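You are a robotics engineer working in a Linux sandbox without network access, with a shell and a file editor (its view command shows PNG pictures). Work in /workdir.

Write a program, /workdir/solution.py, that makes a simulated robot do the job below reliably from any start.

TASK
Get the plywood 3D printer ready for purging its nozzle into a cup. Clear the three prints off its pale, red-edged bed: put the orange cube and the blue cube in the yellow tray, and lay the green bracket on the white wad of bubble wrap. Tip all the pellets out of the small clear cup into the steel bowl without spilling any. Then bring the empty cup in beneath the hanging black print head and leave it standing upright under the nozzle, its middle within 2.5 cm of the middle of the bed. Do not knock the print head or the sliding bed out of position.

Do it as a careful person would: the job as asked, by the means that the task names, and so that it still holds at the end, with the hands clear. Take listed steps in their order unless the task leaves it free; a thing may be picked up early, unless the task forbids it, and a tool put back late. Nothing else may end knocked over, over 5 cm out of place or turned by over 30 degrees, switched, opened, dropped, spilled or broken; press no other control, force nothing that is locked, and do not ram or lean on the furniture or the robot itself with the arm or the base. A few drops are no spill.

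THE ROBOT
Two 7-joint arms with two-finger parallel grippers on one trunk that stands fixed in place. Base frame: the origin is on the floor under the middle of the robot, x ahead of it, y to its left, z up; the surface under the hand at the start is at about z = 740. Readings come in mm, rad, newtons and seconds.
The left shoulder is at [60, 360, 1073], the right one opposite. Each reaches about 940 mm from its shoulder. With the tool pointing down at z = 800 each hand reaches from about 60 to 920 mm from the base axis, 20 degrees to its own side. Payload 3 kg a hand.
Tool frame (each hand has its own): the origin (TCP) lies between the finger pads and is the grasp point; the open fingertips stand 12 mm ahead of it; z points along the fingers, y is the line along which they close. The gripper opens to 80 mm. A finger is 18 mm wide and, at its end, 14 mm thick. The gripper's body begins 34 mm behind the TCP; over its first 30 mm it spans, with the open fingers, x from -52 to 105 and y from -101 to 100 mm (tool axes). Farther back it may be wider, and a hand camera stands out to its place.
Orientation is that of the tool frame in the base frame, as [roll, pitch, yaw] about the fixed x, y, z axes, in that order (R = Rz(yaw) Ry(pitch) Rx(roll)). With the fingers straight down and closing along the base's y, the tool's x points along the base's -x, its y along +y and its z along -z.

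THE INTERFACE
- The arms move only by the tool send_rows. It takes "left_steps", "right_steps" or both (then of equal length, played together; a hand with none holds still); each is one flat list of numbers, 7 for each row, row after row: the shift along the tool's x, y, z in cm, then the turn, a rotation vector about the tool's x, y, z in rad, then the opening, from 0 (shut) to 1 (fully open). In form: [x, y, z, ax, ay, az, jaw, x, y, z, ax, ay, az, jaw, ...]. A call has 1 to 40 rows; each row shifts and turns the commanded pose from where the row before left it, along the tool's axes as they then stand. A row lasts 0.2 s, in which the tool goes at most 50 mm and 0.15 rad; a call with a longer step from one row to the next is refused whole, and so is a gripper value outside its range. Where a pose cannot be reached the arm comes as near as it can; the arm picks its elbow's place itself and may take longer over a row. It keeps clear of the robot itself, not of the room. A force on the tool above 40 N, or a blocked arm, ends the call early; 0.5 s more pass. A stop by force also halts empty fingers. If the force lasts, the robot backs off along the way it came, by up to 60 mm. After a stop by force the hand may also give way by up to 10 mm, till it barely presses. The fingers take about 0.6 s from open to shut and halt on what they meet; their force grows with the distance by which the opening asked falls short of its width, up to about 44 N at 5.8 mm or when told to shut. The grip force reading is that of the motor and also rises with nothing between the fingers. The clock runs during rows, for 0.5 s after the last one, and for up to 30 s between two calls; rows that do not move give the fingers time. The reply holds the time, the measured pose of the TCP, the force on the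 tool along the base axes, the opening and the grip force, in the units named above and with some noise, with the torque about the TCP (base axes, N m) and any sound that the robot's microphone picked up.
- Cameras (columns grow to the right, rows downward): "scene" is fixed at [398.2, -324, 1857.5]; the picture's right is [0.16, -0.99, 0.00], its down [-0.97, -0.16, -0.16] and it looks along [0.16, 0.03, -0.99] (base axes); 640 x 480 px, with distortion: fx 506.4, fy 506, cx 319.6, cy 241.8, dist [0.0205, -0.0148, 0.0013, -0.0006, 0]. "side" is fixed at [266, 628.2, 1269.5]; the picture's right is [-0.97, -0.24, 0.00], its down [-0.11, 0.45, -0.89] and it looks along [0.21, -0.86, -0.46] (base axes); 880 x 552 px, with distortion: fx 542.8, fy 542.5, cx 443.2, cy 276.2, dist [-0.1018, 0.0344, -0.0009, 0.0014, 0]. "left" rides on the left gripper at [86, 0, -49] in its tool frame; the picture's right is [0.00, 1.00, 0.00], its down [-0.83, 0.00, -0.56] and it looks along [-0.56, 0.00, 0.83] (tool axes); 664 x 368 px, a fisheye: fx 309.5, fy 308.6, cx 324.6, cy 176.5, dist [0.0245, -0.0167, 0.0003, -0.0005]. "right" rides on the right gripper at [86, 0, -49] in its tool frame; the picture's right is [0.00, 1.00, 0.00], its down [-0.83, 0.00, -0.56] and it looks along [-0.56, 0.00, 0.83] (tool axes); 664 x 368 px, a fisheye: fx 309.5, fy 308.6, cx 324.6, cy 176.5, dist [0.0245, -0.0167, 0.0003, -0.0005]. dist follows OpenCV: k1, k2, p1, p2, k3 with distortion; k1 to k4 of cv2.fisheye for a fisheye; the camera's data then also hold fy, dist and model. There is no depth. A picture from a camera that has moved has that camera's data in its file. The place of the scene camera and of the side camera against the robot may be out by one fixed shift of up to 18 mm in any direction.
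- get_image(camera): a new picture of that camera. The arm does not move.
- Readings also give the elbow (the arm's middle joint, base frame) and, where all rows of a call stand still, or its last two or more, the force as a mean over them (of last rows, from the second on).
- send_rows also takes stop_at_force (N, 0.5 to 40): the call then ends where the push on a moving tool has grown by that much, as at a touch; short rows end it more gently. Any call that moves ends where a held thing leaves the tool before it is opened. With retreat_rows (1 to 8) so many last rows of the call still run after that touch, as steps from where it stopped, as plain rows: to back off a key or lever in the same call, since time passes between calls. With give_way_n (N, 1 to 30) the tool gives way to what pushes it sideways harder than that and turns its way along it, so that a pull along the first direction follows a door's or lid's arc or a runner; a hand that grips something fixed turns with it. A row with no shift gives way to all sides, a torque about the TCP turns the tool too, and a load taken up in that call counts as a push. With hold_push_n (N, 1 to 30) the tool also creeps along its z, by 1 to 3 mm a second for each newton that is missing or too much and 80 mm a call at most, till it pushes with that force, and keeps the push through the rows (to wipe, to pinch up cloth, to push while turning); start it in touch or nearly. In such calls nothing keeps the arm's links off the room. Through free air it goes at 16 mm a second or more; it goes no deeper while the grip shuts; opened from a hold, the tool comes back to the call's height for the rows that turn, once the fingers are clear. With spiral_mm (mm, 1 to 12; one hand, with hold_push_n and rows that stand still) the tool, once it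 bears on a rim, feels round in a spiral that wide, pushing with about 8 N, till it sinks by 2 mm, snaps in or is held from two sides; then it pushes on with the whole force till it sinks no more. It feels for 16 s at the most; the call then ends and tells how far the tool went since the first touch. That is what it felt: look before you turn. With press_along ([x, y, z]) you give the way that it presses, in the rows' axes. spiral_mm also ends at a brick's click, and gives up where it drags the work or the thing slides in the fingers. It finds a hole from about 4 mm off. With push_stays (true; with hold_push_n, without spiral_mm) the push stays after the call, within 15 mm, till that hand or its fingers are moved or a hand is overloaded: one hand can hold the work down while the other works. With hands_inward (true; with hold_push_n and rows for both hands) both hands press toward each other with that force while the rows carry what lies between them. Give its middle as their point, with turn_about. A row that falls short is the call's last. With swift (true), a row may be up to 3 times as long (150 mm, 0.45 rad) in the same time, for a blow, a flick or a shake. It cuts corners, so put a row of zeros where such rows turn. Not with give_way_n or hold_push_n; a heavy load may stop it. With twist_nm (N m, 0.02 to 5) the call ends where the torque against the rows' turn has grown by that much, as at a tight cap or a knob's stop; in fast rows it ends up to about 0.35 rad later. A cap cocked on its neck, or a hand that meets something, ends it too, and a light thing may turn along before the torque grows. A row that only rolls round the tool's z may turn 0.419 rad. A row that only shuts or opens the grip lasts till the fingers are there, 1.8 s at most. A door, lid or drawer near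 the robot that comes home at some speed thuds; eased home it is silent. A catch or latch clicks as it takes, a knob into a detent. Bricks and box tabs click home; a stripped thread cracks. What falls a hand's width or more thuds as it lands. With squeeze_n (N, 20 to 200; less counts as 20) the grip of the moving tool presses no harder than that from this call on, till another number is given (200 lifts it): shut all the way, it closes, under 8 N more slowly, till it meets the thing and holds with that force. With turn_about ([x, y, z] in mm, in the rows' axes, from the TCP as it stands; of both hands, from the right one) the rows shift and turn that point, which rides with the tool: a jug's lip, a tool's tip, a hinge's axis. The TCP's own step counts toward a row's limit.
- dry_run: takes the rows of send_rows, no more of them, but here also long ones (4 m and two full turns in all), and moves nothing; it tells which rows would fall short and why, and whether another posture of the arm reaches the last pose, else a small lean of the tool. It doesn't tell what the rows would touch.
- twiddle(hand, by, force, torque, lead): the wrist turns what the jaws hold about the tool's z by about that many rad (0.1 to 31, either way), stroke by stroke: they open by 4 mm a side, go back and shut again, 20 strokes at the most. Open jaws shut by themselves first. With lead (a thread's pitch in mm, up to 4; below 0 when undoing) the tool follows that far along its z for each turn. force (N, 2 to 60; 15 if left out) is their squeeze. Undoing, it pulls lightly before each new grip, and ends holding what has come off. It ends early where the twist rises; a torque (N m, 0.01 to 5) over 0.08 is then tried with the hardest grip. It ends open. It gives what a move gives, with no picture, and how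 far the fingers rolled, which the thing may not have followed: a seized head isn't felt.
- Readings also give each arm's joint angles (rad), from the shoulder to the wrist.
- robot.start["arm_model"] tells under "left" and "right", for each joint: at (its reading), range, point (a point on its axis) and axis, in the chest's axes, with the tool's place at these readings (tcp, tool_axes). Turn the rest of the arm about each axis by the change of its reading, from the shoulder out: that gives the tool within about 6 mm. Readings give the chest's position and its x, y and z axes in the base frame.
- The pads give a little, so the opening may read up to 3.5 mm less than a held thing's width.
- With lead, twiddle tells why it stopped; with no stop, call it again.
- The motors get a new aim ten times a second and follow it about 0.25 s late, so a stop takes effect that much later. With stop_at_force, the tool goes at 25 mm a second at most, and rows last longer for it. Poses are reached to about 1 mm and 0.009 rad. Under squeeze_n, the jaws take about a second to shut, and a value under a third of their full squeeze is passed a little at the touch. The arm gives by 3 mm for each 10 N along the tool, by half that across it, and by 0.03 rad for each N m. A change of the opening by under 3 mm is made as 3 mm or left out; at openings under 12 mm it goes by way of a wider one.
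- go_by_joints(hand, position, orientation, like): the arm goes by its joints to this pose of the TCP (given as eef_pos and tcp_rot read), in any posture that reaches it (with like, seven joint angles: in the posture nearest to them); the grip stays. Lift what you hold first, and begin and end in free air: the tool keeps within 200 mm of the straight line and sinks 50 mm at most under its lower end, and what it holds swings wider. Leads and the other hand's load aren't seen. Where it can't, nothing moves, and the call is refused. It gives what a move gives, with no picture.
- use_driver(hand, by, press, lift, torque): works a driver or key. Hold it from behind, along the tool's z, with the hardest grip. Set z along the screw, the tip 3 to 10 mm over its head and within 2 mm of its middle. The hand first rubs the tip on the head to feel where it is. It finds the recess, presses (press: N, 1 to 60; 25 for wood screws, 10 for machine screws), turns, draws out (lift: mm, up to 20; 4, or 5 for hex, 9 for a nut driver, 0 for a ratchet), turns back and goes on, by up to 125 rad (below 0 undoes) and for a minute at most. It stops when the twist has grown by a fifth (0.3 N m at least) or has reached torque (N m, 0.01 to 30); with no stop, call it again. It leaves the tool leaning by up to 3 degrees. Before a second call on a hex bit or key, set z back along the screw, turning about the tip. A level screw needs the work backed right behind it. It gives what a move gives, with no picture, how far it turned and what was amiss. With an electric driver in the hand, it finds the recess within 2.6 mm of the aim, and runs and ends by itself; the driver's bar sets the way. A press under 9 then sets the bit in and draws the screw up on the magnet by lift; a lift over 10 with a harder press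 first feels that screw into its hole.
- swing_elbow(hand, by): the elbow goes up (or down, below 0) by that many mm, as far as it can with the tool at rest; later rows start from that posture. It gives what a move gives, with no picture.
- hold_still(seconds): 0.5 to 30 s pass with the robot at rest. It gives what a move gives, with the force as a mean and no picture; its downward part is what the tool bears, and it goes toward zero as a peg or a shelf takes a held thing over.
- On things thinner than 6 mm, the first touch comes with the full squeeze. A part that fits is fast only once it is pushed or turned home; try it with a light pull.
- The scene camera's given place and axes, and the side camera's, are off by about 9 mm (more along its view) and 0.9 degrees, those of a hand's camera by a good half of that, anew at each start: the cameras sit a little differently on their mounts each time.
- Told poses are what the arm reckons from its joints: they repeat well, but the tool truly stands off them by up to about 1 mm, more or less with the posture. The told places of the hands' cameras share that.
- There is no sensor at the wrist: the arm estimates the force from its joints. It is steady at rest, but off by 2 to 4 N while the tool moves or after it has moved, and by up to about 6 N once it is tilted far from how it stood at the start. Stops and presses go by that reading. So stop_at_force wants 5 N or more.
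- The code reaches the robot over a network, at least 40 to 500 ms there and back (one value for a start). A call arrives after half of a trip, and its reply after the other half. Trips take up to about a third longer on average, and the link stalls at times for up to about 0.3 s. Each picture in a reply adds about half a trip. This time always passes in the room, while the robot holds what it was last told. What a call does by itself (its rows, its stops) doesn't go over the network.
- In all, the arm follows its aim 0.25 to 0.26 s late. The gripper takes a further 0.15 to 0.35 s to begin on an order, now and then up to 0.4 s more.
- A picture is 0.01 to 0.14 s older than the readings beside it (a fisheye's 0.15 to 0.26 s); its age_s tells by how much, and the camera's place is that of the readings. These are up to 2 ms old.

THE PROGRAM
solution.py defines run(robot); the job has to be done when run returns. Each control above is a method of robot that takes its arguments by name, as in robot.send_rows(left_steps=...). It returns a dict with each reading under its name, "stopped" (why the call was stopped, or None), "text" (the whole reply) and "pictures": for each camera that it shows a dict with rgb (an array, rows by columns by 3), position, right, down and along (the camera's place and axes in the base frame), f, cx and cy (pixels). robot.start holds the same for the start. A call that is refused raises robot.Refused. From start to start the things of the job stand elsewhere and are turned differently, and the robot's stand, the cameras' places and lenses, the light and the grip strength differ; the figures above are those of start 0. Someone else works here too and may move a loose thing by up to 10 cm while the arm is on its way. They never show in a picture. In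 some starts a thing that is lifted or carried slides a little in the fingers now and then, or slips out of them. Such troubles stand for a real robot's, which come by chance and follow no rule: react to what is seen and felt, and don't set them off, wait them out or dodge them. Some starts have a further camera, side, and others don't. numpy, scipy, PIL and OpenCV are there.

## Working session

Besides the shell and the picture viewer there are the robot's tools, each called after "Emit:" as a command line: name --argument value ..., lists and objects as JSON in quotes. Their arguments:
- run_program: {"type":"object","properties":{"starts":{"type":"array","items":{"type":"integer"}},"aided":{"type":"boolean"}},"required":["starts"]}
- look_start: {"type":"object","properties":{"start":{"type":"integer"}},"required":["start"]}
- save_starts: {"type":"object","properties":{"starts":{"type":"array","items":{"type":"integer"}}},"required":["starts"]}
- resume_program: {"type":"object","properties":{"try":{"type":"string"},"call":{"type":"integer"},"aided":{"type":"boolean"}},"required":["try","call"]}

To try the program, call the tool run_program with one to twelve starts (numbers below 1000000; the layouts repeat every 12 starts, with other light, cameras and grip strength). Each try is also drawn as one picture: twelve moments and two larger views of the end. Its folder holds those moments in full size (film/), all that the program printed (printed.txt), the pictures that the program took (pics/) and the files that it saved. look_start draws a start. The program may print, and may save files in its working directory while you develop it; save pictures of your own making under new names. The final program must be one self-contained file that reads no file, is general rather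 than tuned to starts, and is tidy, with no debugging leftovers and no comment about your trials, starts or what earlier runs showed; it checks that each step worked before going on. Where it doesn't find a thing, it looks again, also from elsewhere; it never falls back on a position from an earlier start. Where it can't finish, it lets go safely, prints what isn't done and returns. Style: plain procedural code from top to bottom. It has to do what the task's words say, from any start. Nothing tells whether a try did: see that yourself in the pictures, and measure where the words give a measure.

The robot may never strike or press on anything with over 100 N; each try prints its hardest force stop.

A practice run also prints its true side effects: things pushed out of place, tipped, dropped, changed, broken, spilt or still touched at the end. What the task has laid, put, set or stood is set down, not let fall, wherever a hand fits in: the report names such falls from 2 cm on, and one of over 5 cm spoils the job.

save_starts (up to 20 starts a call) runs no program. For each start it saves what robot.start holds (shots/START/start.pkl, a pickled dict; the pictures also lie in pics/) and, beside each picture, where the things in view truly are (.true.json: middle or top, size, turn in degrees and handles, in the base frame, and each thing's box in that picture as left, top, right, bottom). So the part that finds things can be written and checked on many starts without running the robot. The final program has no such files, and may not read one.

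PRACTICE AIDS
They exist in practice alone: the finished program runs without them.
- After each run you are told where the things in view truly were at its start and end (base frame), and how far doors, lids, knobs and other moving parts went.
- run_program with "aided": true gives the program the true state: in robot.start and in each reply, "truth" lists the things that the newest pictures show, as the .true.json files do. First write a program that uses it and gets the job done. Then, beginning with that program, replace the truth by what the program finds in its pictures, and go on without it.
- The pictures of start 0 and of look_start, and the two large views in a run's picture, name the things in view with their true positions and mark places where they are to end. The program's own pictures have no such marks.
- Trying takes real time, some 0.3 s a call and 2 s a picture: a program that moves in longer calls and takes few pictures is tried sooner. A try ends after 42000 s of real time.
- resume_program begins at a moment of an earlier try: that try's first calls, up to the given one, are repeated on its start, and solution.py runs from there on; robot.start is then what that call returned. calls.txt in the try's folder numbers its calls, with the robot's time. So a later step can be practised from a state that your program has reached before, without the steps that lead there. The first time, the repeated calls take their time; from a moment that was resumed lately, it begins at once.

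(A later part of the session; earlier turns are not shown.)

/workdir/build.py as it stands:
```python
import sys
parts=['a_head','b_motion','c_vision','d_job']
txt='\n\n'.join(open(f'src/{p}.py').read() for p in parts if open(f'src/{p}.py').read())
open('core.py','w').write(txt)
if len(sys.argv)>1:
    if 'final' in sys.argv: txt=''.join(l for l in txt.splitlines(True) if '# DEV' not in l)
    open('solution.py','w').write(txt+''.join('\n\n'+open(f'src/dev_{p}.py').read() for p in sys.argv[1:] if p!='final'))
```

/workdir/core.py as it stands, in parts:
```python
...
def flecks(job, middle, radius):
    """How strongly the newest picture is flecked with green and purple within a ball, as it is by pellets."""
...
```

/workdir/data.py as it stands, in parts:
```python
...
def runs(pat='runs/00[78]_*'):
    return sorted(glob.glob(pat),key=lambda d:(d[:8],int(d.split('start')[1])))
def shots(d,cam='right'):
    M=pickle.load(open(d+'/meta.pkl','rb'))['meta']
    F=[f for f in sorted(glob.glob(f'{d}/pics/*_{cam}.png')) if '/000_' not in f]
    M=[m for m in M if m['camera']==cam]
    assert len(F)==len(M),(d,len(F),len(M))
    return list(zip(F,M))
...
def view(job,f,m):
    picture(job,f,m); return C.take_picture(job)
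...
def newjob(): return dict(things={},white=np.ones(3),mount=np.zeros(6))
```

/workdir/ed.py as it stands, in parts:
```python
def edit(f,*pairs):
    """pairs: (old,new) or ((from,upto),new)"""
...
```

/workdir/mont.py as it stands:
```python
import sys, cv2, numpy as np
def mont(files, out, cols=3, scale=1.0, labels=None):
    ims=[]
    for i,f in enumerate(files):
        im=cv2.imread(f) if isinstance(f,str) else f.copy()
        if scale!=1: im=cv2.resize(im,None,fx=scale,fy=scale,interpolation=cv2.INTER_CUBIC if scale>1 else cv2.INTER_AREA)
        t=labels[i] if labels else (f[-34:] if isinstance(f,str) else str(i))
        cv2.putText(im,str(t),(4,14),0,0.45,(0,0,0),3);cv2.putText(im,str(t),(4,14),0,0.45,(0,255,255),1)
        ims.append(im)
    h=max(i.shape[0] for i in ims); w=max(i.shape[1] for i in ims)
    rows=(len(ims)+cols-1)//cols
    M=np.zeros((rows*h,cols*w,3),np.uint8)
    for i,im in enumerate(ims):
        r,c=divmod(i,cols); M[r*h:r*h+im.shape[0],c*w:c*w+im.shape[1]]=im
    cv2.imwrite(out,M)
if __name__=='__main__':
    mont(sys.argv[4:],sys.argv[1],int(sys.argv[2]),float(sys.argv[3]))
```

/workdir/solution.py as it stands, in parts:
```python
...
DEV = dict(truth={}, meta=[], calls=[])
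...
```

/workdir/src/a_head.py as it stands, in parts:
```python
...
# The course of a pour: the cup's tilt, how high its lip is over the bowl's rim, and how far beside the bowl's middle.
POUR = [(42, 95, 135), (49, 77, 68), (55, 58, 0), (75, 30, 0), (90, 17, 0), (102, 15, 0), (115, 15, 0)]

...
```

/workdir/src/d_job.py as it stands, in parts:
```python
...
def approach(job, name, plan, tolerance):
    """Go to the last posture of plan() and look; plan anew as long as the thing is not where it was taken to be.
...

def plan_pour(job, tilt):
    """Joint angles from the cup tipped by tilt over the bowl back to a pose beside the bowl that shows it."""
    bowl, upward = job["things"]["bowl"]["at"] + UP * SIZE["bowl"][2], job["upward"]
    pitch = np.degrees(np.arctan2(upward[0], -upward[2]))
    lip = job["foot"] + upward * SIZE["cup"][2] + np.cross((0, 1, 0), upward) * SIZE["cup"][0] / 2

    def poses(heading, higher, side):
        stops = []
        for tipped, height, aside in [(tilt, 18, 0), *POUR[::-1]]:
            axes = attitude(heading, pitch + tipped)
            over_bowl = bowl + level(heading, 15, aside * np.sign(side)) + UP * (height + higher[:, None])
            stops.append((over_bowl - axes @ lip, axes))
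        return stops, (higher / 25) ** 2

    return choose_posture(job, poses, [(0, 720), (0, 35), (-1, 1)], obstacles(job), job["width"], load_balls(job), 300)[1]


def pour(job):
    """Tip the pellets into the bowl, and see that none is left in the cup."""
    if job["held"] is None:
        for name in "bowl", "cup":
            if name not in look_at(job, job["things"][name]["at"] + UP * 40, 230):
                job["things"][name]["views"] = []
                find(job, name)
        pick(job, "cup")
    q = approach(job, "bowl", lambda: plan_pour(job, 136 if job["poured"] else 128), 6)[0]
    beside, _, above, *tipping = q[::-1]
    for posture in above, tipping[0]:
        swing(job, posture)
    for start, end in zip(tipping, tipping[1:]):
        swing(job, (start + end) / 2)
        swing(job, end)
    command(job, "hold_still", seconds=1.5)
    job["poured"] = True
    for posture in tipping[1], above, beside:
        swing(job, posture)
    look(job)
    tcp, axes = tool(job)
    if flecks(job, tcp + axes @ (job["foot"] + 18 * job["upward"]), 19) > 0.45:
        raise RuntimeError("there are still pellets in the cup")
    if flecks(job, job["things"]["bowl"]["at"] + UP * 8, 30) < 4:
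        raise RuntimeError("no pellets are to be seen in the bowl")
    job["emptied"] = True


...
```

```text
truly, at the start (base frame, mm): test cube middle [778.0, -332.0, 827.0], turned -82.0 degrees; kitting tray floor top [418.0, 185.0, 743.0], turned -26.0 degrees; test cube middle [663.0, -460.0, 827.0], turned 52.0 degrees; printed bracket middle [667.0, -340.0, 832.0], turned -167.0 degrees; wad of bubble wrap middle [337.0, -434.0, 775.0], turned -98.0 degrees; pellet cup middle [331.0, -115.0, 780.0], turned -53.0 degrees; sorting bowl middle [470.0, -10.0, 763.0], turned -90.0 degrees; plywood printer bed middle [745.0, -405.0, 804.0], slid to 60.0 (shut -60.0, open 60.0); bike load selector dial middle [236.0, -541.0, 1100.0], turned to 0.0 degrees (shut 0.0, open 120.0); bike desk middle [128.0, -700.0, 1136.0], slid to -0.0 (shut 0.0, open 100.0); plywood printer power switch middle [789.0, -233.0, 1034.0], turned to -0.0 degrees (shut 0.0, open 50.0); plywood printer print head middle [726.0, -405.0, 1132.0], slid to 0.0 (shut -120.0, open 120.0); filament feed tube middle [536.0, -729.0, 1250.0]; small carton middle [471.0, -312.0, 782.0], turned -90.0 degrees; packed sleeping bag middle [885.0, 50.0, 1103.0], turned -90.0 degrees; kitting tray middle [418.0, 185.0, 755.0], turned -26.0 degrees
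truly, at the end (base frame, mm): test cube middle [420.0, 185.0, 759.0], turned 59.0 degrees; kitting tray floor top [418.0, 185.0, 743.0], turned -26.0 degrees; test cube middle [465.0, 159.0, 759.0], turned -38.0 degrees; printed bracket middle [345.0, -429.0, 828.0], turned 103.0 degrees; wad of bubble wrap middle [337.0, -434.0, 775.0], turned -98.0 degrees; pellet cup middle [740.0, -406.0, 852.0], turned 98.0 degrees; sorting bowl middle [470.0, -10.0, 763.0], turned -90.0 degrees; plywood printer bed middle [745.0, -405.0, 804.0], slid to 60.0 (shut -60.0, open 60.0); small carton middle [471.0, -312.0, 782.0], turned -90.0 degrees; plywood printer power switch middle [789.0, -233.0, 1034.0], turned to -0.0 degrees (shut 0.0, open 50.0); plywood printer print head middle [726.0, -405.0, 1132.0], slid to 0.0 (shut -120.0, open 120.0); plywood printer gantry middle [759.0, -410.0, 1130.0], slid to 240.0 (shut 0.0, open 250.0)
truly, parts that move: plywood printer bed slides from -60 (shut) to 60 (open) mm: 60 at the start, 60 to 60 on the way, 60 at the end; bike load selector dial turns from 0 (shut) to 120 (open) degrees: 0 at the start, 0 to 0 on the way, 0 at the end; bike desk slides from 0 (shut) to 100 (open) mm: -0 at the start, -0 to -0 on the way, -0 at the end; plywood printer power switch turns from 0 (shut) to 50 (open) degrees: -0 at the start, -0 to -0 on the way, -0 at the end; plywood printer print head slides from -120 (shut) to 120 (open) mm: 0 at the start, 0 to 0 on the way, 0 at the end; plywood printer gantry slides from 0 (shut) to 250 (open) mm: 240 at the start, 240 to 240 on the way, 240 at the end; plywood printer home button slides from 0 (shut) to 3 (open) mm: -0 at the start, -0 to -0 on the way, -0 at the end; bike desk clamp knob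 turns from 0 (shut) to 180 (open) degrees: 180 at the start, 180 to 180 on the way, 180 at the end
 32.7 bed [ 745.  -406.2  812. ] -0.1 [ 6.4 -5.7 -1.4 -0.2  0.1 -0.2]
 89.0 lies orange cube [420.0, 185.0, 759.0] 0
137.8 lies blue cube [465.0, 159.0, 759.0] 0
195.6 lies bracket [345.0, -429.0, 828.0] 6
270.5 flecks 0.17
270.5 flecks 9.41
296.3 lies cup [740.0, -406.0, 852.0] 0
Done.
cpu 57

start 43: the program ran to its end; ended at 326 s after 189 calls; force stops 0; side effects: none; picture: runs/014_start43/film.png
truly, at the start (base frame, mm): test cube middle [736.0, -517.0, 827.0], turned 89.0 degrees; kitting tray floor top [471.0, 156.0, 743.0], turned 14.0 degrees; test cube middle [787.0, -460.0, 827.0], turned -37.0 degrees; printed bracket middle [759.0, -295.0, 832.0], turned -60.0 degrees; wad of bubble wrap middle [337.0, -434.0, 775.0], turned -98.0 degrees; pellet cup middle [378.0, -221.0, 780.0], turned 113.0 degrees; sorting bowl middle [419.0, -32.0, 763.0], turned 81.0 degrees; plywood printer bed middle [745.0, -405.0, 804.0], slid to 60.0 (shut -60.0, open 60.0); bike load selector dial middle [236.0, -541.0, 1100.0], turned to 0.0 degrees (shut 0.0, open 120.0); bike desk middle [128.0, -700.0, 1136.0], slid to -0.0 (shut 0.0, open 100.0); small carton middle [471.0, -312.0, 782.0], turned -90.0 degrees; bike desk clamp knob middle [90.0, -643.0, 847.0], turned to 180.0 degrees (shut 0.0, open 180.0); tape roll middle [436.0, -578.0, 752.0], turned -90.0 degrees; used glove middle [296.0, -614.0, 746.0], turned 110.0 degrees; plywood printer print head middle [726.0, -405.0, 1132.0], slid to 0.0 (shut -120.0, open 120.0); ear muffs middle [535.0, -573.0, 809.0], turned -20.0 degrees
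truly, at the end (base frame, mm): test cube middle [473.0, 149.0, 759.0], turned -168.0 degrees; kitting tray floor top [471.0, 156.0, 743.0], turned 14.0 degrees; test cube middle [417.0, 145.0, 759.0], turned 13.0 degrees; printed bracket middle [342.0, -433.0, 827.0], turned 81.0 degrees; wad of bubble wrap middle [337.0, -434.0, 775.0], turned -98.0 degrees; pellet cup middle [742.0, -407.0, 852.0], turned 152.0 degrees; sorting bowl middle [419.0, -32.0, 763.0], turned 81.0 degrees; plywood printer bed middle [745.0, -405.0, 804.0], slid to 60.0 (shut -60.0, open 60.0); small carton middle [471.0, -312.0, 782.0], turned -90.0 degrees; plywood printer power switch middle [789.0, -233.0, 1034.0], turned to -0.0 degrees (shut 0.0, open 50.0); plywood printer print head middle [726.0, -405.0, 1132.0], slid to 0.0 (shut -120.0, open 120.0); plywood printer gantry middle [759.0, -410.0, 1130.0], slid to 240.0 (shut 0.0, open 250.0); kitting tray middle [471.0, 156.0, 755.0], turned 14.0 degrees; bike load selector dial middle [236.0, -541.0, 1100.0], turned to 0.0 degrees (shut 0.0, open 120.0)
truly, parts that move: plywood printer bed slides from -60 (shut) to 60 (open) mm: 60 at the start, 60 to 60 on the way, 60 at the end; bike load selector dial turns from 0 (shut) to 120 (open) degrees: 0 at the start, 0 to 0 on the way, 0 at the end; bike desk slides from 0 (shut) to 100 (open) mm: -0 at the start, -0 to -0 on the way, -0 at the end; bike desk clamp knob turns from 0 (shut) to 180 (open) degrees: 180 at the start, 180 to 180 on the way, 180 at the end; plywood printer print head slides from -120 (shut) to 120 (open) mm: 0 at the start, 0 to 0 on the way, 0 at the end; plywood printer gantry slides from 0 (shut) to 250 (open) mm: 240 at the start, 240 to 240 on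 the way, 240 at the end; plywood printer power switch turns from 0 (shut) to 50 (open) degrees: -0 at the start, -0 to -0 on the way, -0 at the end; plywood printer home button slides from 0 (shut) to 3 (open) mm: -0 at the start, -0 to -0 on the way, -0 at the end
 37.1 bed [ 745.  -405.9  812. ] -0.3 [ 0.  -4.8 -5.1 -0.5 -0.6  0.6]
108.1 lies orange cube [473.0, 149.0, 759.0] 0
143.5 85 dev elbow 6 wrist 24 [2.04, 1.02, -0.96, 2.24, 0.08, -0.14, -1.93] [2.037, 1.016, -1.002, 2.239, -0.143, -0.14, -1.737]
157.7 lies blue cube [417.0, 145.0, 759.0] 0
211.1 lies bracket [342.0, -433.0, 827.0] 6
291.6 flecks 0.13
291.6 flecks 9.83
316.3 lies cup [742.0, -407.0, 852.0] 0
Done.
cpu 61

start 44: the program ran to its end; ended at 560 s after 313 calls; force stops 0; side effects: none; picture: runs/014_start44/film.png
truly, at the start (base frame, mm): test cube middle [768.0, -495.0, 827.0], turned -7.0 degrees; kitting tray floor top [399.0, 99.0, 743.0], turned 20.0 degrees; test cube middle [710.0, -537.0, 827.0], turned -168.0 degrees; printed bracket middle [587.0, -515.0, 832.0], turned 14.0 degrees; wad of bubble wrap middle [287.0, -534.0, 775.0], turned -98.0 degrees; pellet cup middle [348.0, -263.0, 780.0], turned 93.0 degrees; sorting bowl middle [389.0, -96.0, 763.0], turned 113.0 degrees; plywood printer bed middle [695.0, -505.0, 804.0], slid to 60.0 (shut -60.0, open 60.0); bike load selector dial middle [186.0, -641.0, 1100.0], turned to 0.0 degrees (shut 0.0, open 120.0); plywood printer print head middle [676.0, -505.0, 1132.0], slid to 0.0 (shut -120.0, open 120.0); plywood printer gantry middle [709.0, -510.0, 1130.0], slid to 240.0 (shut 0.0, open 250.0); kitting tray middle [399.0, 99.0, 755.0], turned 20.0 degrees; small carton middle [421.0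, -412.0, 782.0], turned -90.0 degrees; ear muffs middle [485.0, -673.0, 809.0], turned -20.0 degrees; plywood printer power switch middle [739.0, -333.0, 1034.0], turned to -0.0 degrees (shut 0.0, open 50.0); tape roll middle [386.0, -678.0, 752.0], turned -90.0 degrees
truly, at the end (base frame, mm): test cube middle [401.0, 102.0, 759.0], turned 14.0 degrees; kitting tray floor top [399.0, 99.0, 743.0], turned 20.0 degrees; test cube middle [353.0, 86.0, 759.0], turned -173.0 degrees; printed bracket middle [278.0, -534.0, 826.0], turned -87.0 degrees; wad of bubble wrap middle [287.0, -534.0, 775.0], turned -98.0 degrees; pellet cup middle [689.0, -504.0, 852.0], turned -175.0 degrees; sorting bowl middle [389.0, -96.0, 763.0], turned 113.0 degrees; plywood printer bed middle [695.0, -505.0, 804.0], slid to 60.0 (shut -60.0, open 60.0); small carton middle [421.0, -412.0, 782.0], turned -90.0 degrees; plywood printer power switch middle [739.0, -333.0, 1034.0], turned to -0.0 degrees (shut 0.0, open 50.0); plywood printer print head middle [676.0, -505.0, 1132.0], slid to 0.0 (shut -120.0, open 120.0); plywood printer gantry middle [709.0, -510.0, 1130.0], slid to 240.0 (shut 0.0, open 250.0)
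truly, parts that move: plywood printer bed slides from -60 (shut) to 60 (open) mm: 60 at the start, 60 to 60 on the way, 60 at the end; bike load selector dial turns from 0 (shut) to 120 (open) degrees: 0 at the start, 0 to 0 on the way, 0 at the end; plywood printer print head slides from -120 (shut) to 120 (open) mm: 0 at the start, 0 to 0 on the way, 0 at the end; plywood printer gantry slides from 0 (shut) to 250 (open) mm: 240 at the start, 240 to 240 on the way, 240 at the end; plywood printer power switch turns from 0 (shut) to 50 (open) degrees: -0 at the start, -0 to -0 on the way, -0 at the end; enclosure left door turns from 0 (shut) to 120 (open) degrees: 41 at the start, 41 to 41 on the way, 41 at the end; bike desk clamp knob turns from 0 (shut) to 180 (open) degrees: 180 at the start, 180 to 180 on the way, 180 at the end
 32.9 bed [ 695.4 -505.2  812. ] 0.1 [-2.8 -3.1  2.9 -0.1  0.5 -0.2]
 92.0 lies orange cube [401.0, 102.0, 759.0] 0
123.6 #74 go_by_joints stopped (right hand): the held thing left the tool; the commanded pose is now the measured one [502.7, -253.9, 975.5] [-1.5, 0.6, 2.1] 0.0 {'heard': 'thud'}
Clearing the blue cube: the blue cube slipped out of the fingers.
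129.8 lies blue cube [552.0, -50.0, 755.0] 90
      #78 saw blue cube [-144.  455.  740.] 179  fit 0.93/1.00 err [-1.  0.  0.] 19
178.1 sides blue cube [[1.0, -0.0, 0.0], [-0.0, -1.0, 0.0], [0.0, 1.0, 0.0], [-1.0, 0.0, 0.0]] [30 30 30] true tilt 90
229.1 lies blue cube [624.0, -453.0, 827.0] 90
257.1 sides blue cube [[0.9, 0.3, 0.0]] [30 30 30] true tilt 90
297.9 lies blue cube [613.0, -423.0, 827.0] 90
331.1 sides blue cube [[-0.8, 0.6, 0.0]] [30 30 30] true tilt 90
362.2 lies blue cube [629.0, -458.0, 827.0] 0
407.4 lies blue cube [353.0, 86.0, 759.0] 0
449.3 lies bracket [278.0, -534.0, 826.0] 6
523.5 flecks 0.14
523.5 flecks 10.63
549.4 lies cup [689.0, -504.0, 852.0] 0
Done.
cpu 123

start 45: the program ran to its end; ended at 586 s after 268 calls; force stops 0; side effects: none; picture: runs/014_start45/film.png
truly, at the start (base frame, mm): test cube middle [665.0, -411.0, 827.0], turned 90.0 degrees; kitting tray floor top [470.0, 130.0, 743.0], turned 0.0 degrees; test cube middle [738.0, -369.0, 827.0], turned -46.0 degrees; printed bracket middle [646.0, -354.0, 832.0], turned -57.0 degrees; wad of bubble wrap middle [337.0, -484.0, 775.0], turned -98.0 degrees; pellet cup middle [358.0, -18.0, 780.0], turned 73.0 degrees; sorting bowl middle [393.0, -190.0, 763.0], turned -151.0 degrees; plywood printer bed middle [745.0, -455.0, 804.0], slid to 60.0 (shut -60.0, open 60.0); bike load selector dial middle [236.0, -591.0, 1100.0], turned to 0.0 degrees (shut 0.0, open 120.0); plywood printer print head middle [726.0, -455.0, 1132.0], slid to 0.0 (shut -120.0, open 120.0); plywood printer gantry middle [759.0, -460.0, 1130.0], slid to 240.0 (shut 0.0, open 250.0); small carton middle [471.0, -362.0, 782.0], turned -90.0 degrees; kitting tray middle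 [470.0, 130.0, 755.0], turned 0.0 degrees; filament feed tube middle [536.0, -779.0, 1250.0]; ear muffs middle [535.0, -623.0, 809.0], turned -20.0 degrees; bike desk middle [128.0, -750.0, 1136.0], slid to -0.0 (shut 0.0, open 100.0)
truly, at the end (base frame, mm): test cube middle [475.0, 129.0, 759.0], turned 74.0 degrees; kitting tray floor top [469.0, 130.0, 743.0], turned 0.0 degrees; test cube middle [418.0, 133.0, 759.0], turned -91.0 degrees; printed bracket middle [339.0, -476.0, 827.0], turned 91.0 degrees; wad of bubble wrap middle [337.0, -484.0, 775.0], turned -98.0 degrees; pellet cup middle [742.0, -456.0, 852.0], turned -148.0 degrees; sorting bowl middle [393.0, -190.0, 763.0], turned -151.0 degrees; plywood printer bed middle [745.0, -455.0, 804.0], slid to 60.0 (shut -60.0, open 60.0); small carton middle [471.0, -362.0, 782.0], turned -90.0 degrees; plywood printer power switch middle [789.0, -283.0, 1034.0], turned to -0.0 degrees (shut 0.0, open 50.0); plywood printer print head middle [726.0, -455.0, 1132.0], slid to 0.0 (shut -120.0, open 120.0); plywood printer gantry middle [759.0, -460.0, 1130.0], slid to 240.0 (shut 0.0, open 250.0); bike load selector dial middle [236.0, -591.0, 1100.0], turned to 0.0 degrees (shut 0.0, open 120.0)
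truly, parts that move: plywood printer bed slides from -60 (shut) to 60 (open) mm: 60 at the start, 60 to 60 on the way, 60 at the end; bike load selector dial turns from 0 (shut) to 120 (open) degrees: 0 at the start, 0 to 0 on the way, 0 at the end; plywood printer print head slides from -120 (shut) to 120 (open) mm: 0 at the start, 0 to 0 on the way, 0 at the end; plywood printer gantry slides from 0 (shut) to 250 (open) mm: 240 at the start, 240 to 240 on the way, 240 at the end; bike desk slides from 0 (shut) to 100 (open) mm: -0 at the start, -0 to -0 on the way, -0 at the end; plywood printer power switch turns from 0 (shut) to 50 (open) degrees: -0 at the start, -0 to -0 on the way, -0 at the end; bike desk clamp knob turns from 0 (shut) to 180 (open) degrees: 180 at the start, 180 to 180 on the way, 180 at the end; enclosure left door turns from 0 (shut) to 120 (open) degrees: 41 at the start, 41 to 41 on the way, 41 at the end
 41.9 bed [ 745.3 -455.6  812. ] -0.2 [  0.4   1.3 -15.7  -0.4   0.2   0. ]
 74.3 #37 send_rows stopped in row 6 (right hand): the held thing left the tool; the commanded pose is now the measured one [665.7, -407.4, 870.0] [-0.9, -0.2, 0.2] 0.0 {}
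Clearing the orange cube: the orange cube slipped out of the fingers.
 84.3 lies orange cube [666.0, -410.0, 827.0] 0
      #42 saw orange cube [-78.  45. 812.] 88  fit 0.98/1.00 err [ 1. -1.  0.] -1
139.4 lies orange cube [476.0, 129.0, 759.0] 0
167.8 79 dev elbow 24 wrist 38 [0.64, 0.13, -0.33, 2.42, 0.21, 0.37, -0.15] [0.524, 0.187, -0.267, 2.351, 0.309, 0.354, -0.344]
167.8 #79 go_by_joints stopped (right hand): the held thing left the tool; the commanded pose is now the measured one [605.6, -225.2, 924.6] [-0.6, 0.2, 0.4] 0.0 {'heard': 'thud'}
Clearing the blue cube: the blue cube slipped out of the fingers.
177.6 lies blue cube [643.0, -250.0, 755.0] 90
      #84 saw blue cube [-101.  206.  740.] -14  fit 0.97/1.00 err [1. 0. 0.] 0
246.5 sides blue cube [[1.0, -0.2, 0.0]] [30 30 30] true tilt 90
298.9 lies blue cube [669.0, -487.0, 827.0] 90
320.4 sides blue cube [[-0.7, 0.7, 0.0]] [30 30 30] true tilt 90
356.8 lies blue cube [677.0, -494.0, 827.0] 0
401.8 lies blue cube [418.0, 133.0, 759.0] 0
450.4 lies bracket [339.0, -476.0, 827.0] 6
543.5 flecks 0.22
543.5 flecks 8.67
572.4 lies cup [742.0, -456.0, 852.0] 0
Done.
cpu 114

start 46: the program ran to its end; ended at 364 s after 174 calls; force stops 0; side effects: none; picture: runs/014_start46/film.png
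truly, at the start (base frame, mm): test cube middle [750.0, -362.0, 827.0], turned -56.0 degrees; kitting tray floor top [421.0, 168.0, 743.0], turned -118.0 degrees; test cube middle [668.0, -348.0, 827.0], turned -76.0 degrees; printed bracket middle [624.0, -417.0, 832.0], turned -33.0 degrees; wad of bubble wrap middle [337.0, -434.0, 775.0], turned -98.0 degrees; pellet cup middle [324.0, -153.0, 780.0], turned -47.0 degrees; sorting bowl middle [466.0, -37.0, 763.0], turned -170.0 degrees; plywood printer bed middle [745.0, -405.0, 804.0], slid to 60.0 (shut -60.0, open 60.0); bike load selector dial middle [236.0, -541.0, 1100.0], turned to 0.0 degrees (shut 0.0, open 120.0); packed sleeping bag middle [885.0, 50.0, 1103.0], turned -90.0 degrees; plywood printer power switch middle [789.0, -233.0, 1034.0], turned to -0.0 degrees (shut 0.0, open 50.0); camping carton middle [845.0, 70.0, 849.0], turned -90.0 degrees; bike desk middle [128.0, -700.0, 1136.0], slid to -0.0 (shut 0.0, open 100.0); plywood printer print head middle [726.0, -405.0, 1132.0], slid to 0.0 (shut -120.0, open 120.0); small carton middle [471.0, -312.0, 782.0], turned -90.0 degrees; filament feed tube middle [536.0, -729.0, 1250.0]
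truly, at the end (base frame, mm): test cube middle [418.0, 179.0, 759.0], turned -4.0 degrees; kitting tray floor top [421.0, 168.0, 743.0], turned -118.0 degrees; test cube middle [405.0, 127.0, 759.0], turned -85.0 degrees; printed bracket middle [345.0, -432.0, 827.0], turned 103.0 degrees; wad of bubble wrap middle [337.0, -434.0, 775.0], turned -98.0 degrees; pellet cup middle [740.0, -407.0, 852.0], turned 117.0 degrees; sorting bowl middle [466.0, -37.0, 763.0], turned -170.0 degrees; plywood printer bed middle [745.0, -405.0, 804.0], slid to 60.0 (shut -60.0, open 60.0); small carton middle [471.0, -312.0, 782.0], turned -90.0 degrees; plywood printer power switch middle [789.0, -233.0, 1034.0], turned to -0.0 degrees (shut 0.0, open 50.0); plywood printer print head middle [726.0, -405.0, 1132.0], slid to 0.0 (shut -120.0, open 120.0); plywood printer gantry middle [759.0, -410.0, 1130.0], slid to 240.0 (shut 0.0, open 250.0); bike load selector dial middle [236.0, -541.0, 1100.0], turned to 0.0 degrees (shut 0.0, open 120.0); kitting tray middle [421.0, 168.0, 755.0], turned -118.0 degrees
truly, parts that move: plywood printer bed slides from -60 (shut) to 60 (open) mm: 60 at the start, 60 to 60 on the way, 60 at the end; bike load selector dial turns from 0 (shut) to 120 (open) degrees: 0 at the start, 0 to 0 on the way, 0 at the end; plywood printer power switch turns from 0 (shut) to 50 (open) degrees: -0 at the start, -0 to -0 on the way, -0 at the end; bike desk slides from 0 (shut) to 100 (open) mm: -0 at the start, -0 to -0 on the way, -0 at the end; plywood printer print head slides from -120 (shut) to 120 (open) mm: 0 at the start, 0 to 0 on the way, 0 at the end; plywood printer gantry slides from 0 (shut) to 250 (open) mm: 240 at the start, 240 to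 240 on the way, 240 at the end; bike desk clamp knob turns from 0 (shut) to 180 (open) degrees: 180 at the start, 180 to 180 on the way, 180 at the end; enclosure left door turns from 0 (shut) to 120 (open) degrees: 41 at the start, 41 to 41 on the way, 41 at the end
 43.6 bed [ 744.9 -406.3  812. ] -0.3 [  3.8  -5.1 -10.3   0.4  -0.1   0.4]
112.6 lies orange cube [418.0, 179.0, 759.0] 0
168.6 lies blue cube [405.0, 127.0, 759.0] 0
216.5 lies bracket [345.0, -432.0, 827.0] 6
312.5 flecks 0.11
312.5 flecks 8.31
348.8 lies cup [740.0, -407.0, 852.0] 0
Done.
cpu 53

start 47: the program ran to its end; ended at 310 s after 163 calls; force stops 0; side effects: none; picture: runs/014_start47/film.png
truly, at the start (base frame, mm): test cube middle [663.0, -473.0, 827.0], turned 67.0 degrees; kitting tray floor top [397.0, 147.0, 743.0], turned -174.0 degrees; test cube middle [676.0, -549.0, 827.0], turned 124.0 degrees; printed bracket middle [578.0, -509.0, 832.0], turned -95.0 degrees; wad of bubble wrap middle [287.0, -484.0, 775.0], turned -98.0 degrees; pellet cup middle [349.0, -216.0, 780.0], turned -105.0 degrees; sorting bowl middle [406.0, -38.0, 763.0], turned -128.0 degrees; plywood printer bed middle [695.0, -455.0, 804.0], slid to 60.0 (shut -60.0, open 60.0); bike load selector dial middle [186.0, -591.0, 1100.0], turned to 0.0 degrees (shut 0.0, open 120.0); small carton middle [421.0, -362.0, 782.0], turned -90.0 degrees; packed sleeping bag middle [835.0, 0.0, 1103.0], turned -90.0 degrees; plywood printer print head middle [676.0, -455.0, 1132.0], slid to 0.0 (shut -120.0, open 120.0); plywood printer power switch middle [739.0, -283.0, 1034.0], turned to -0.0 degrees (shut 0.0, open 50.0); plywood printer gantry middle [709.0, -460.0, 1130.0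], slid to 240.0 (shut 0.0, open 250.0); ear muffs middle [485.0, -623.0, 809.0], turned -20.0 degrees; camping carton middle [795.0, 20.0, 849.0], turned -90.0 degrees
truly, at the end (base frame, mm): test cube middle [394.0, 150.0, 759.0], turned 151.0 degrees; kitting tray floor top [397.0, 147.0, 743.0], turned -174.0 degrees; test cube middle [444.0, 129.0, 759.0], turned 116.0 degrees; printed bracket middle [284.0, -475.0, 827.0], turned -157.0 degrees; wad of bubble wrap middle [287.0, -484.0, 775.0], turned -98.0 degrees; pellet cup middle [690.0, -456.0, 852.0], turned -7.0 degrees; sorting bowl middle [406.0, -38.0, 763.0], turned -128.0 degrees; plywood printer bed middle [695.0, -455.0, 804.0], slid to 60.0 (shut -60.0, open 60.0); small carton middle [421.0, -362.0, 782.0], turned -90.0 degrees; plywood printer power switch middle [739.0, -283.0, 1034.0], turned to -0.0 degrees (shut 0.0, open 50.0); plywood printer print head middle [676.0, -455.0, 1132.0], slid to 0.0 (shut -120.0, open 120.0); plywood printer gantry middle [709.0, -460.0, 1130.0], slid to 240.0 (shut 0.0, open 250.0); bike load selector dial middle [186.0, -591.0, 1100.0], turned to 0.0 degrees (shut 0.0, open 120.0)
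truly, parts that move: plywood printer bed slides from -60 (shut) to 60 (open) mm: 60 at the start, 60 to 60 on the way, 60 at the end; bike load selector dial turns from 0 (shut) to 120 (open) degrees: 0 at the start, 0 to 0 on the way, 0 at the end; plywood printer print head slides from -120 (shut) to 120 (open) mm: 0 at the start, 0 to 0 on the way, 0 at the end; plywood printer power switch turns from 0 (shut) to 50 (open) degrees: -0 at the start, -0 to -0 on the way, -0 at the end; plywood printer gantry slides from 0 (shut) to 250 (open) mm: 240 at the start, 240 to 240 on the way, 240 at the end; enclosure left door turns from 0 (shut) to 120 (open) degrees: 41 at the start, 41 to 41 on the way, 41 at the end; bike desk clamp knob turns from 0 (shut) to 180 (open) degrees: 180 at the start, 180 to 180 on the way, 180 at the end
 37.4 bed [ 694.7 -455.3  812. ] -0.2 [ 5.2 -1.1  4.8 -0.1  1.   0.3]
 98.2 lies orange cube [393.0, 150.0, 759.0] 0
147.4 lies blue cube [444.0, 129.0, 759.0] 0
197.8 lies bracket [284.0, -475.0, 827.0] 6
270.3 flecks 0.15
270.3 flecks 10.11
299.0 lies cup [690.0, -456.0, 852.0] 0
Done.
cpu 53
```

```bash
cd /workdir && ls runs/014_start36/pics | tail -12 && grep -n "flecks" runs/01[234]*/printed.txt | awk '{print $3}' | sort -n | tr '\n' ' '
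```

```text
151_right.json
151_right.png
159_right.json
159_right.png
172_right.json
172_right.png
189_right.json
189_right.png
206_right.json
206_right.png
211_right.json
211_right.png
0.10 0.11 0.11 0.12 0.12 0.12 0.12 0.12 0.13 0.13 0.14 0.15 0.15 0.16 0.16 0.17 0.17 0.17 0.17 0.18 0.19 0.22 0.23 0.27 8.31 8.37 8.52 8.67 8.83 9.03 9.07 9.10 9.16 9.18 9.41 9.55 9.68 9.74 9.74 9.83 10.06 10.11 10.11 10.13 10.34 10.41 10.63 11.29 
```

View /workdir/runs/014_start36/film.png

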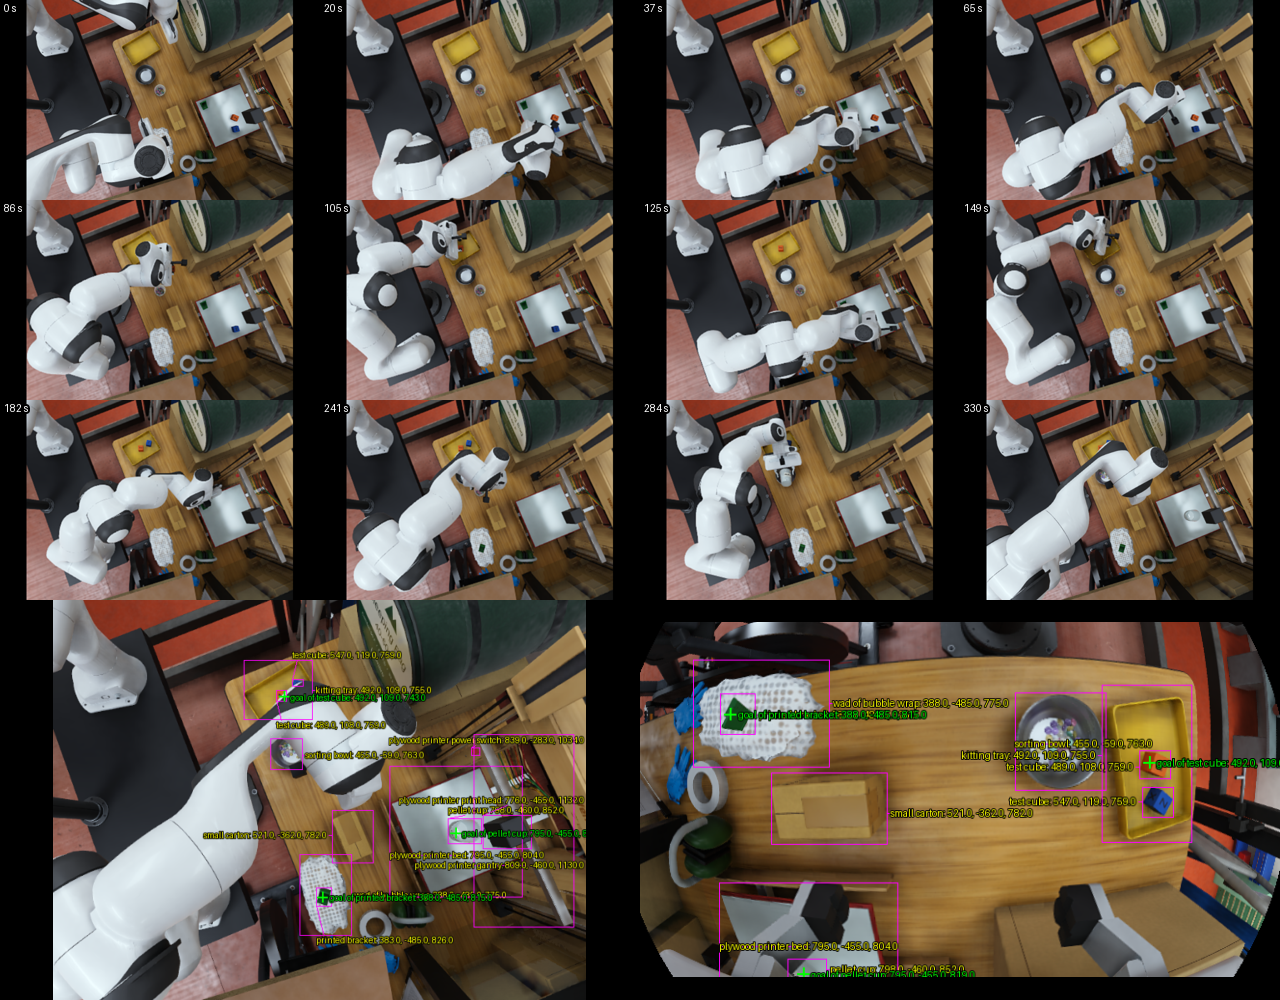

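```bash
cd /workdir && cat data.py && sed -n 1,60p v8.py && python3 mont.py tmp/m.png 2 1 runs/014_start36/pics/172_right.png runs/014_start36/pics/189_right.png
```

```text
import pickle,glob,numpy as np
from geo import loadcam
def runs(pat='runs/00[78]_*'):
    return sorted(glob.glob(pat),key=lambda d:(d[:8],int(d.split('start')[1])))
def shots(d,cam='right'):
    M=pickle.load(open(d+'/meta.pkl','rb'))['meta']
    F=[f for f in sorted(glob.glob(f'{d}/pics/*_{cam}.png')) if '/000_' not in f]
    M=[m for m in M if m['camera']==cam]
    assert len(F)==len(M),(d,len(F),len(M))
    return list(zip(F,M))
import types, core as C
from scipy.spatial.transform import Rotation
def picture(job,f,m):
    c=loadcam(f)
    job['robot']=types.SimpleNamespace(get_image=lambda camera:{'pictures':{camera:c}})
    job.update(reply={'right_eef_pos':m['tool'][0],'right_tcp_rot':Rotation.from_matrix(m['tool'][1]).as_euler('xyz')},**{k:m[k] for k in('held','width','foot','upward','poured')})
    if m['held']: job['things'].setdefault(m['held'],dict(m['things'][m['held']],views=[]))
def view(job,f,m):
    picture(job,f,m); return C.take_picture(job)
def true(m,n):
    t=m['truth'][n]; return np.r_[t['centre'][:2],812. if n=='bed' else t.get('foot_top_z',[740.])[0]],float(t.get('yaw',0))
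C.command=lambda *a,**k:None
def newjob(): return dict(things={},white=np.ones(3),mount=np.zeros(6))
import sys,cv2,numpy as np,pickle,data as D,core as C
tiles=[]
for d in D.runs(sys.argv[1]):
    M=pickle.load(open(d+'/meta.pkl','rb'))
    job=D.newjob(); job['mount']=M['mount'] if M.get('mount') is not None and d>'runs/009' else pickle.load(open('tmp/cal.pkl','rb'))[d]['mount']; L=[]; first=True
    for f,m in D.shots(d):
        if m['held']!='cup' : continue
        job['view']=D.view(job,f,m); at=m['things']['bowl']['at']
        L.append('%s%.2f'%('*'*m['poured'],C.flecks(job,at+C.UP*8,30)))
        if m['poured'] and first:
            first=False; eye,ax=C.camera_pose(job,job['view']); im=cv2.imread(f); p=C.project(job['view'],((at+C.UP*8-eye)@ax)[None])[0]; cv2.circle(im,(int(p.real),int(p.imag)),int(30*310/np.linalg.norm(at-eye)),(0,0,255)); tiles.append(cv2.resize(im,None,fx=.66,fy=.66))
    print(d,L)
tiles=tiles[-9:]
while len(tiles)%3: tiles.append(tiles[0]*0)
cv2.imwrite('tmp/m.png',np.vstack([np.hstack(tiles[i:i+3]) for i in range(0,len(tiles),3)]))
```

View /workdir/tmp/m.png

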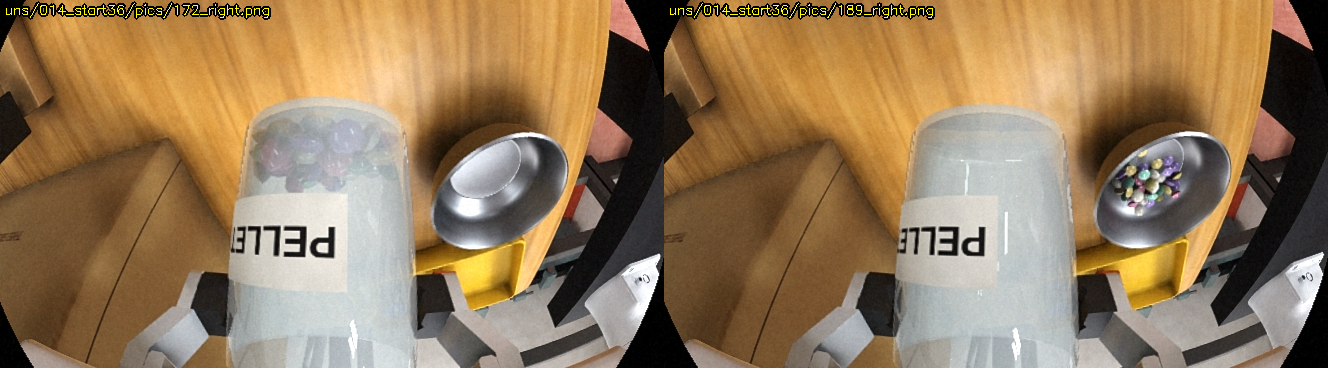

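```bash
cd /workdir && cat > v9.py <<'EOF'
import sys,cv2,numpy as np,pickle,data as D,core as C
for d in D.runs(sys.argv[1]):
    M=pickle.load(open(d+'/meta.pkl','rb'))
    job=D.newjob(); job['mount']=M['mount']; L=[]
    for f,m in D.shots(d):
        if m['held']!='cup' : continue
        job['view']=D.view(job,f,m); tcp,ax=m['tool']
        L.append('%s'%('*'*m['poured'])+' '.join('%.2f'%C.flecks(job,tcp+ax@(m['foot']+h*m['upward']),r) for h,r in((18,19),(12,17),(8,15),(30,19))))
    print(d[5:],' | '.join(L))
EOF
python3 v9.py 'runs/01[024]_*'
```

```text
010_start1 
010_start3 
010_start5 
010_start7 
012_start24 0.93 0.99 0.98 0.55 | *0.13 0.12 0.11 0.29
012_start25 1.03 1.07 1.04 0.49 | *0.11 0.11 0.13 0.15
012_start26 0.38 0.44 0.51 0.20 | *0.11 0.12 0.15 0.10
012_start27 
012_start28 1.18 1.27 1.24 0.61 | *0.09 0.10 0.12 0.10
012_start29 1.05 1.15 1.18 0.68 | *0.18 0.20 0.30 0.22
012_start30 1.60 1.74 1.86 0.58 | *0.12 0.18 0.24 0.10
012_start31 1.18 1.29 1.27 0.62 | *0.17 0.18 0.20 0.17
012_start32 0.76 0.82 0.83 0.49 | *0.15 0.11 0.12 0.21
012_start33 0.77 0.78 0.83 0.55 | *0.18 0.14 0.12 0.27
012_start34 1.12 1.19 1.22 0.57 | *0.12 0.16 0.21 0.15
012_start35 1.13 1.24 1.33 0.54 | *0.12 0.12 0.12 0.13
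014_start36 1.34 1.40 1.29 0.73 | *0.26 0.31 0.48 0.30
014_start37 1.37 1.52 1.47 0.62 | *0.16 0.21 0.28 0.16
014_start38 1.12 1.18 1.10 0.65 | *0.18 0.25 0.31 0.19
014_start39 1.16 1.25 1.25 0.57 | *0.17 0.18 0.21 0.18
014_start40 1.02 1.29 1.31 0.58 | *0.21 0.18 0.16 0.25
014_start41 0.96 1.05 1.03 0.57 | *0.11 0.14 0.18 0.21
014_start42 1.57 1.81 1.88 0.77 | *0.17 0.20 0.28 0.18
014_start43 1.22 1.28 1.47 0.69 | *0.12 0.16 0.23 0.12
014_start44 0.90 1.00 0.96 0.49 | *0.14 0.13 0.14 0.17
014_start45 0.88 0.91 0.95 0.70 | *0.22 0.21 0.28 0.24
014_start46 1.23 1.25 1.33 0.53 | *0.11 0.23 0.45 0.12
014_start47 0.86 0.96 0.98 0.48 | *0.15 0.14 0.15 0.18
```

```bash
cd /workdir && grep -h "in hand cup" runs/01[234]*/printed.txt; cp -r src src_v10 && python3 - <<'EOF'
from ed import edit
edit('src/a_head.py',("(102, 15, 0), (115, 15, 0)]","(102, 15, 0), (115, 15, 0), (127, 18, 0)]"))
edit('src/d_job.py',("[(tilt, 18, 0), *POUR[::-1]]","[(tilt, 2 * tilt - 240, 0), *POUR[::-1]]"),("136 if job[\"poured\"] else 128","146 if job[\"poured\"] else 138"))
EOF
python3 build.py log && (python3 mock.py 0 11 > tmp/m0.txt 2>&1 & python3 mock.py 12 23 > tmp/m1.txt 2>&1; wait; cat tmp/m0.txt tmp/m1.txt | grep -v "^ *\[\]" | sed 's/g[0-9].* g/g/' | grep -v "^    \[':rows:desk [-0-9.]*'\]" | cut -c1-150)
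```

```text
270.8 in hand cup off [-0.4 -0.5  0.8] tilt 37/42
293.9 in hand cup off [-4.2 -0.7  2.9] tilt 36/42
== 0 Done.
  calls 132 sim 224 cpu 9 g62,-47,0,64 p261,0 s152,0 
== 1 Done.
  calls 123 sim 212 cpu 10 g19,-48,0,64 p280,0 s140,0 
    [':rows:desk 0.50', 'grasp3:rows:wire1 0.31', 'grasp3:rows:sideL 0.48', 'grasp3:rows:wire1 0.31']
== 2 Done.
  calls 149 sim 241 cpu 14 g57,-47,0,64 p279,0 s147,0 
== 3 Done.
  calls 138 sim 229 cpu 10 g44,-48,0,64 p256,1 s145,0 
== 4 Done.
  calls 131 sim 213 cpu 9 g34,-46,0,64 p264,2 s151,0 
== 5 Done.
  calls 137 sim 227 cpu 12 g70,-49,0,64 p273,0 s138,0 
== 6 Done.
  calls 135 sim 218 cpu 12 g0,-47,0,64 p331,7 s150,0 
    [':rows:desk 0.19', 'grasp1:rows:wire1 0.37', 'grasp1:rows:thing5 0.45', 'grasp1:rows:wire1 0.37']
== 7 Done.
  calls 143 sim 233 cpu 17 g102,-48,0,64 p258,1 s137,0 
== 8 Done.
  calls 134 sim 224 cpu 13 g40,-48,0,64 p249,0 s135,0 
== 9 Done.
  calls 133 sim 221 cpu 9 g321,-48,0,64 p230,15 s145,0 
== 10 Done.
  calls 132 sim 215 cpu 11 g73,-47,0,64 p261,0 s149,0 
== 11 Done.
  calls 139 sim 231 cpu 12 g47,-46,0,64 p254,3!0.2 s140,0 
== 12 Done.
  calls 139 sim 227 cpu 11 g341,-47,0,64 p265,0 s155,0 
== 13 Done.
  calls 136 sim 228 cpu 22 g13,-47,0,64 p222,13!0.3 s139,0 
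== 14 Done.
  calls 137 sim 221 cpu 13 g314,-49,0,64 p265,0 s147,0 
    ['grasp1:rows:head 0.53', 'grasp1:rows:head 0.53']
== 15 Done.
  calls 144 sim 233 cpu 12 g113,-48,0,64 p286,3!0.2 s144,0 
== 16 Done.
  calls 136 sim 222 cpu 11 g347,-49,0,64 p301,0 s147,0 
== 17 Done.
  calls 128 sim 213 cpu 11 g294,-49,0,64 p289,3 s148,0 
== 18 Done.
  calls 133 sim 220 cpu 13 g317,-47,0,64 p281,1 s148,0 
== 19 Done.
  calls 133 sim 221 cpu 12 g351,-48,0,64 p259,0 s147,0 
== 20 Done.
  calls 141 sim 228 cpu 15 g309,-48,0,64 p355,3 s136,0 
    ['grasp3:go:sideR 0.25', 'grasp3:rows:sideR 0.23', 'grasp3:rows:sideR 0.23', 'grasp3:rows:sideR 0.23', 'setting3:go:sideR -0.77', 'setting3:rows:t
== 21 Done.
  calls 132 sim 225 cpu 16 g16,-48,0,64 p167,16 s145,0 
== 22 Done.
  calls 133 sim 218 cpu 11 g53,-48,0,64 p263,0 s148,0 
== 23 Clearing the orange cube: the arm has no room there.
Clearing the orange cube: the arm has no room there.
Clearing the orange cube: the arm has no room there.
Clearing the orange cube: the arm has no room there.
Clearing the orange cube: the arm has no room there.
Done.
  calls 144 sim 239 cpu 24 g58,-47,0,64 p278,2 s141,0 
```

```bash
cd /workdir && python3 - <<'EOF'
from ed import edit
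edit('src/a_head.py',("(115, 15, 0), (127, 18, 0)]","(115, 15, 0), (127, 18, 0), (138, 36, 0)]"))
edit('src/d_job.py',
('''def plan_pour(job, tilt):
    """Joint angles from the cup tipped by tilt over the bowl back to a pose beside the bowl that shows it."""
''','''def plan_pour(job):
    """Joint angles from the cup fully tipped over the bowl back to a pose beside the bowl that shows it."""
'''),
("    pitch = np.degrees(np.arctan2(upward[0], -upward[2]))\n","    pitch = np.degrees(np.arctan2(upward[0], -upward[2])) + 8 * job[\"poured\"]  # a second pour is steeper\n"),
("[(tilt, 2 * tilt - 240, 0), *POUR[::-1]]","POUR[::-1]"),
("""    q = approach(job, "bowl", lambda: plan_pour(job, 146 if job["poured"] else 138), 6)[0]
""","""    q = approach(job, "bowl", lambda: plan_pour(job), 6)[0]
"""))
EOF
python3 build.py final && python3 - <<'EOF'
import ast,re
s=open('solution.py').read(); t=ast.parse(s)
names=[n.name for n in t.body if isinstance(n,ast.FunctionDef)]+[x.id for n in t.body if isinstance(n,ast.Assign) for x in ast.walk(n.targets[0]) if isinstance(x,ast.Name)]
print('unused',[n for n in names if len(re.findall(r'\b'+n+r'\b',s))<2])
for f in ast.walk(t):
    if isinstance(f,ast.FunctionDef):
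        st={x.id for x in ast.walk(f) if isinstance(x,ast.Name) and isinstance(x.ctx,ast.Store)}|{a.arg for a in f.args.args}
        ld={x.id for x in ast.walk(f) if isinstance(x,ast.Name) and isinstance(x.ctx,ast.Load)}
        if st-ld-{'_'}: print(f.name,st-ld)
L=s.splitlines(); print(len(L),'lines; >120:',sum(len(l)>120 for l in L),'max',max(map(len,L)))
print([l for l in L if re.search(r'truth|DEV|open\(|pickle|start \d|trial',l)])
EOF
python3 mock.py 3 3; awk 'length>120{print FILENAME":"FNR": "length}' src/[abcd]_*.py | tr '\n' ' '
```

```text
unused ['run']
1100 lines; >120: 39 max 131
[]
== 3 Done.
  calls 141 sim 228 cpu 11 g178,-28,-1,21 s287,-2 g154,-15,-0,19 s172,-0 g355,42,2,22 s203,0 g43,-47,0,64 p257,0 s148,0 
    [':rows:desk 0.03']
src/a_head.py:29: 131 src/b_motion.py:18: 124 src/b_motion.py:49: 121 src/b_motion.py:50: 126 src/b_motion.py:74: 123 src/b_motion.py:88: 124 src/b_motion.py:127: 121 src/b_motion.py:153: 122 src/b_motion.py:189: 121 src/b_motion.py:229: 122 src/b_motion.py:241: 121 src/b_motion.py:259: 121 src/c_vision.py:4: 121 src/c_vision.py:21: 127 src/c_vision.py:34: 123 src/c_vision.py:56: 127 src/c_vision.py:57: 125 src/c_vision.py:58: 128 src/c_vision.py:80: 125 src/c_vision.py:87: 128 src/c_vision.py:99: 122 src/c_vision.py:151: 125 src/c_vision.py:177: 129 src/c_vision.py:185: 128 src/c_vision.py:228: 121 src/c_vision.py:236: 121 src/c_vision.py:267: 126 src/d_job.py:10: 121 src/d_job.py:20: 131 src/d_job.py:31: 124 src/d_job.py:66: 129 src/d_job.py:79: 123 src/d_job.py:152: 123 src/d_job.py:157: 126 src/d_job.py:214: 123 src/d_job.py:280: 124 src/d_job.py:320: 122 src/d_job.py:410: 121 src/d_job.py:415: 121 
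```

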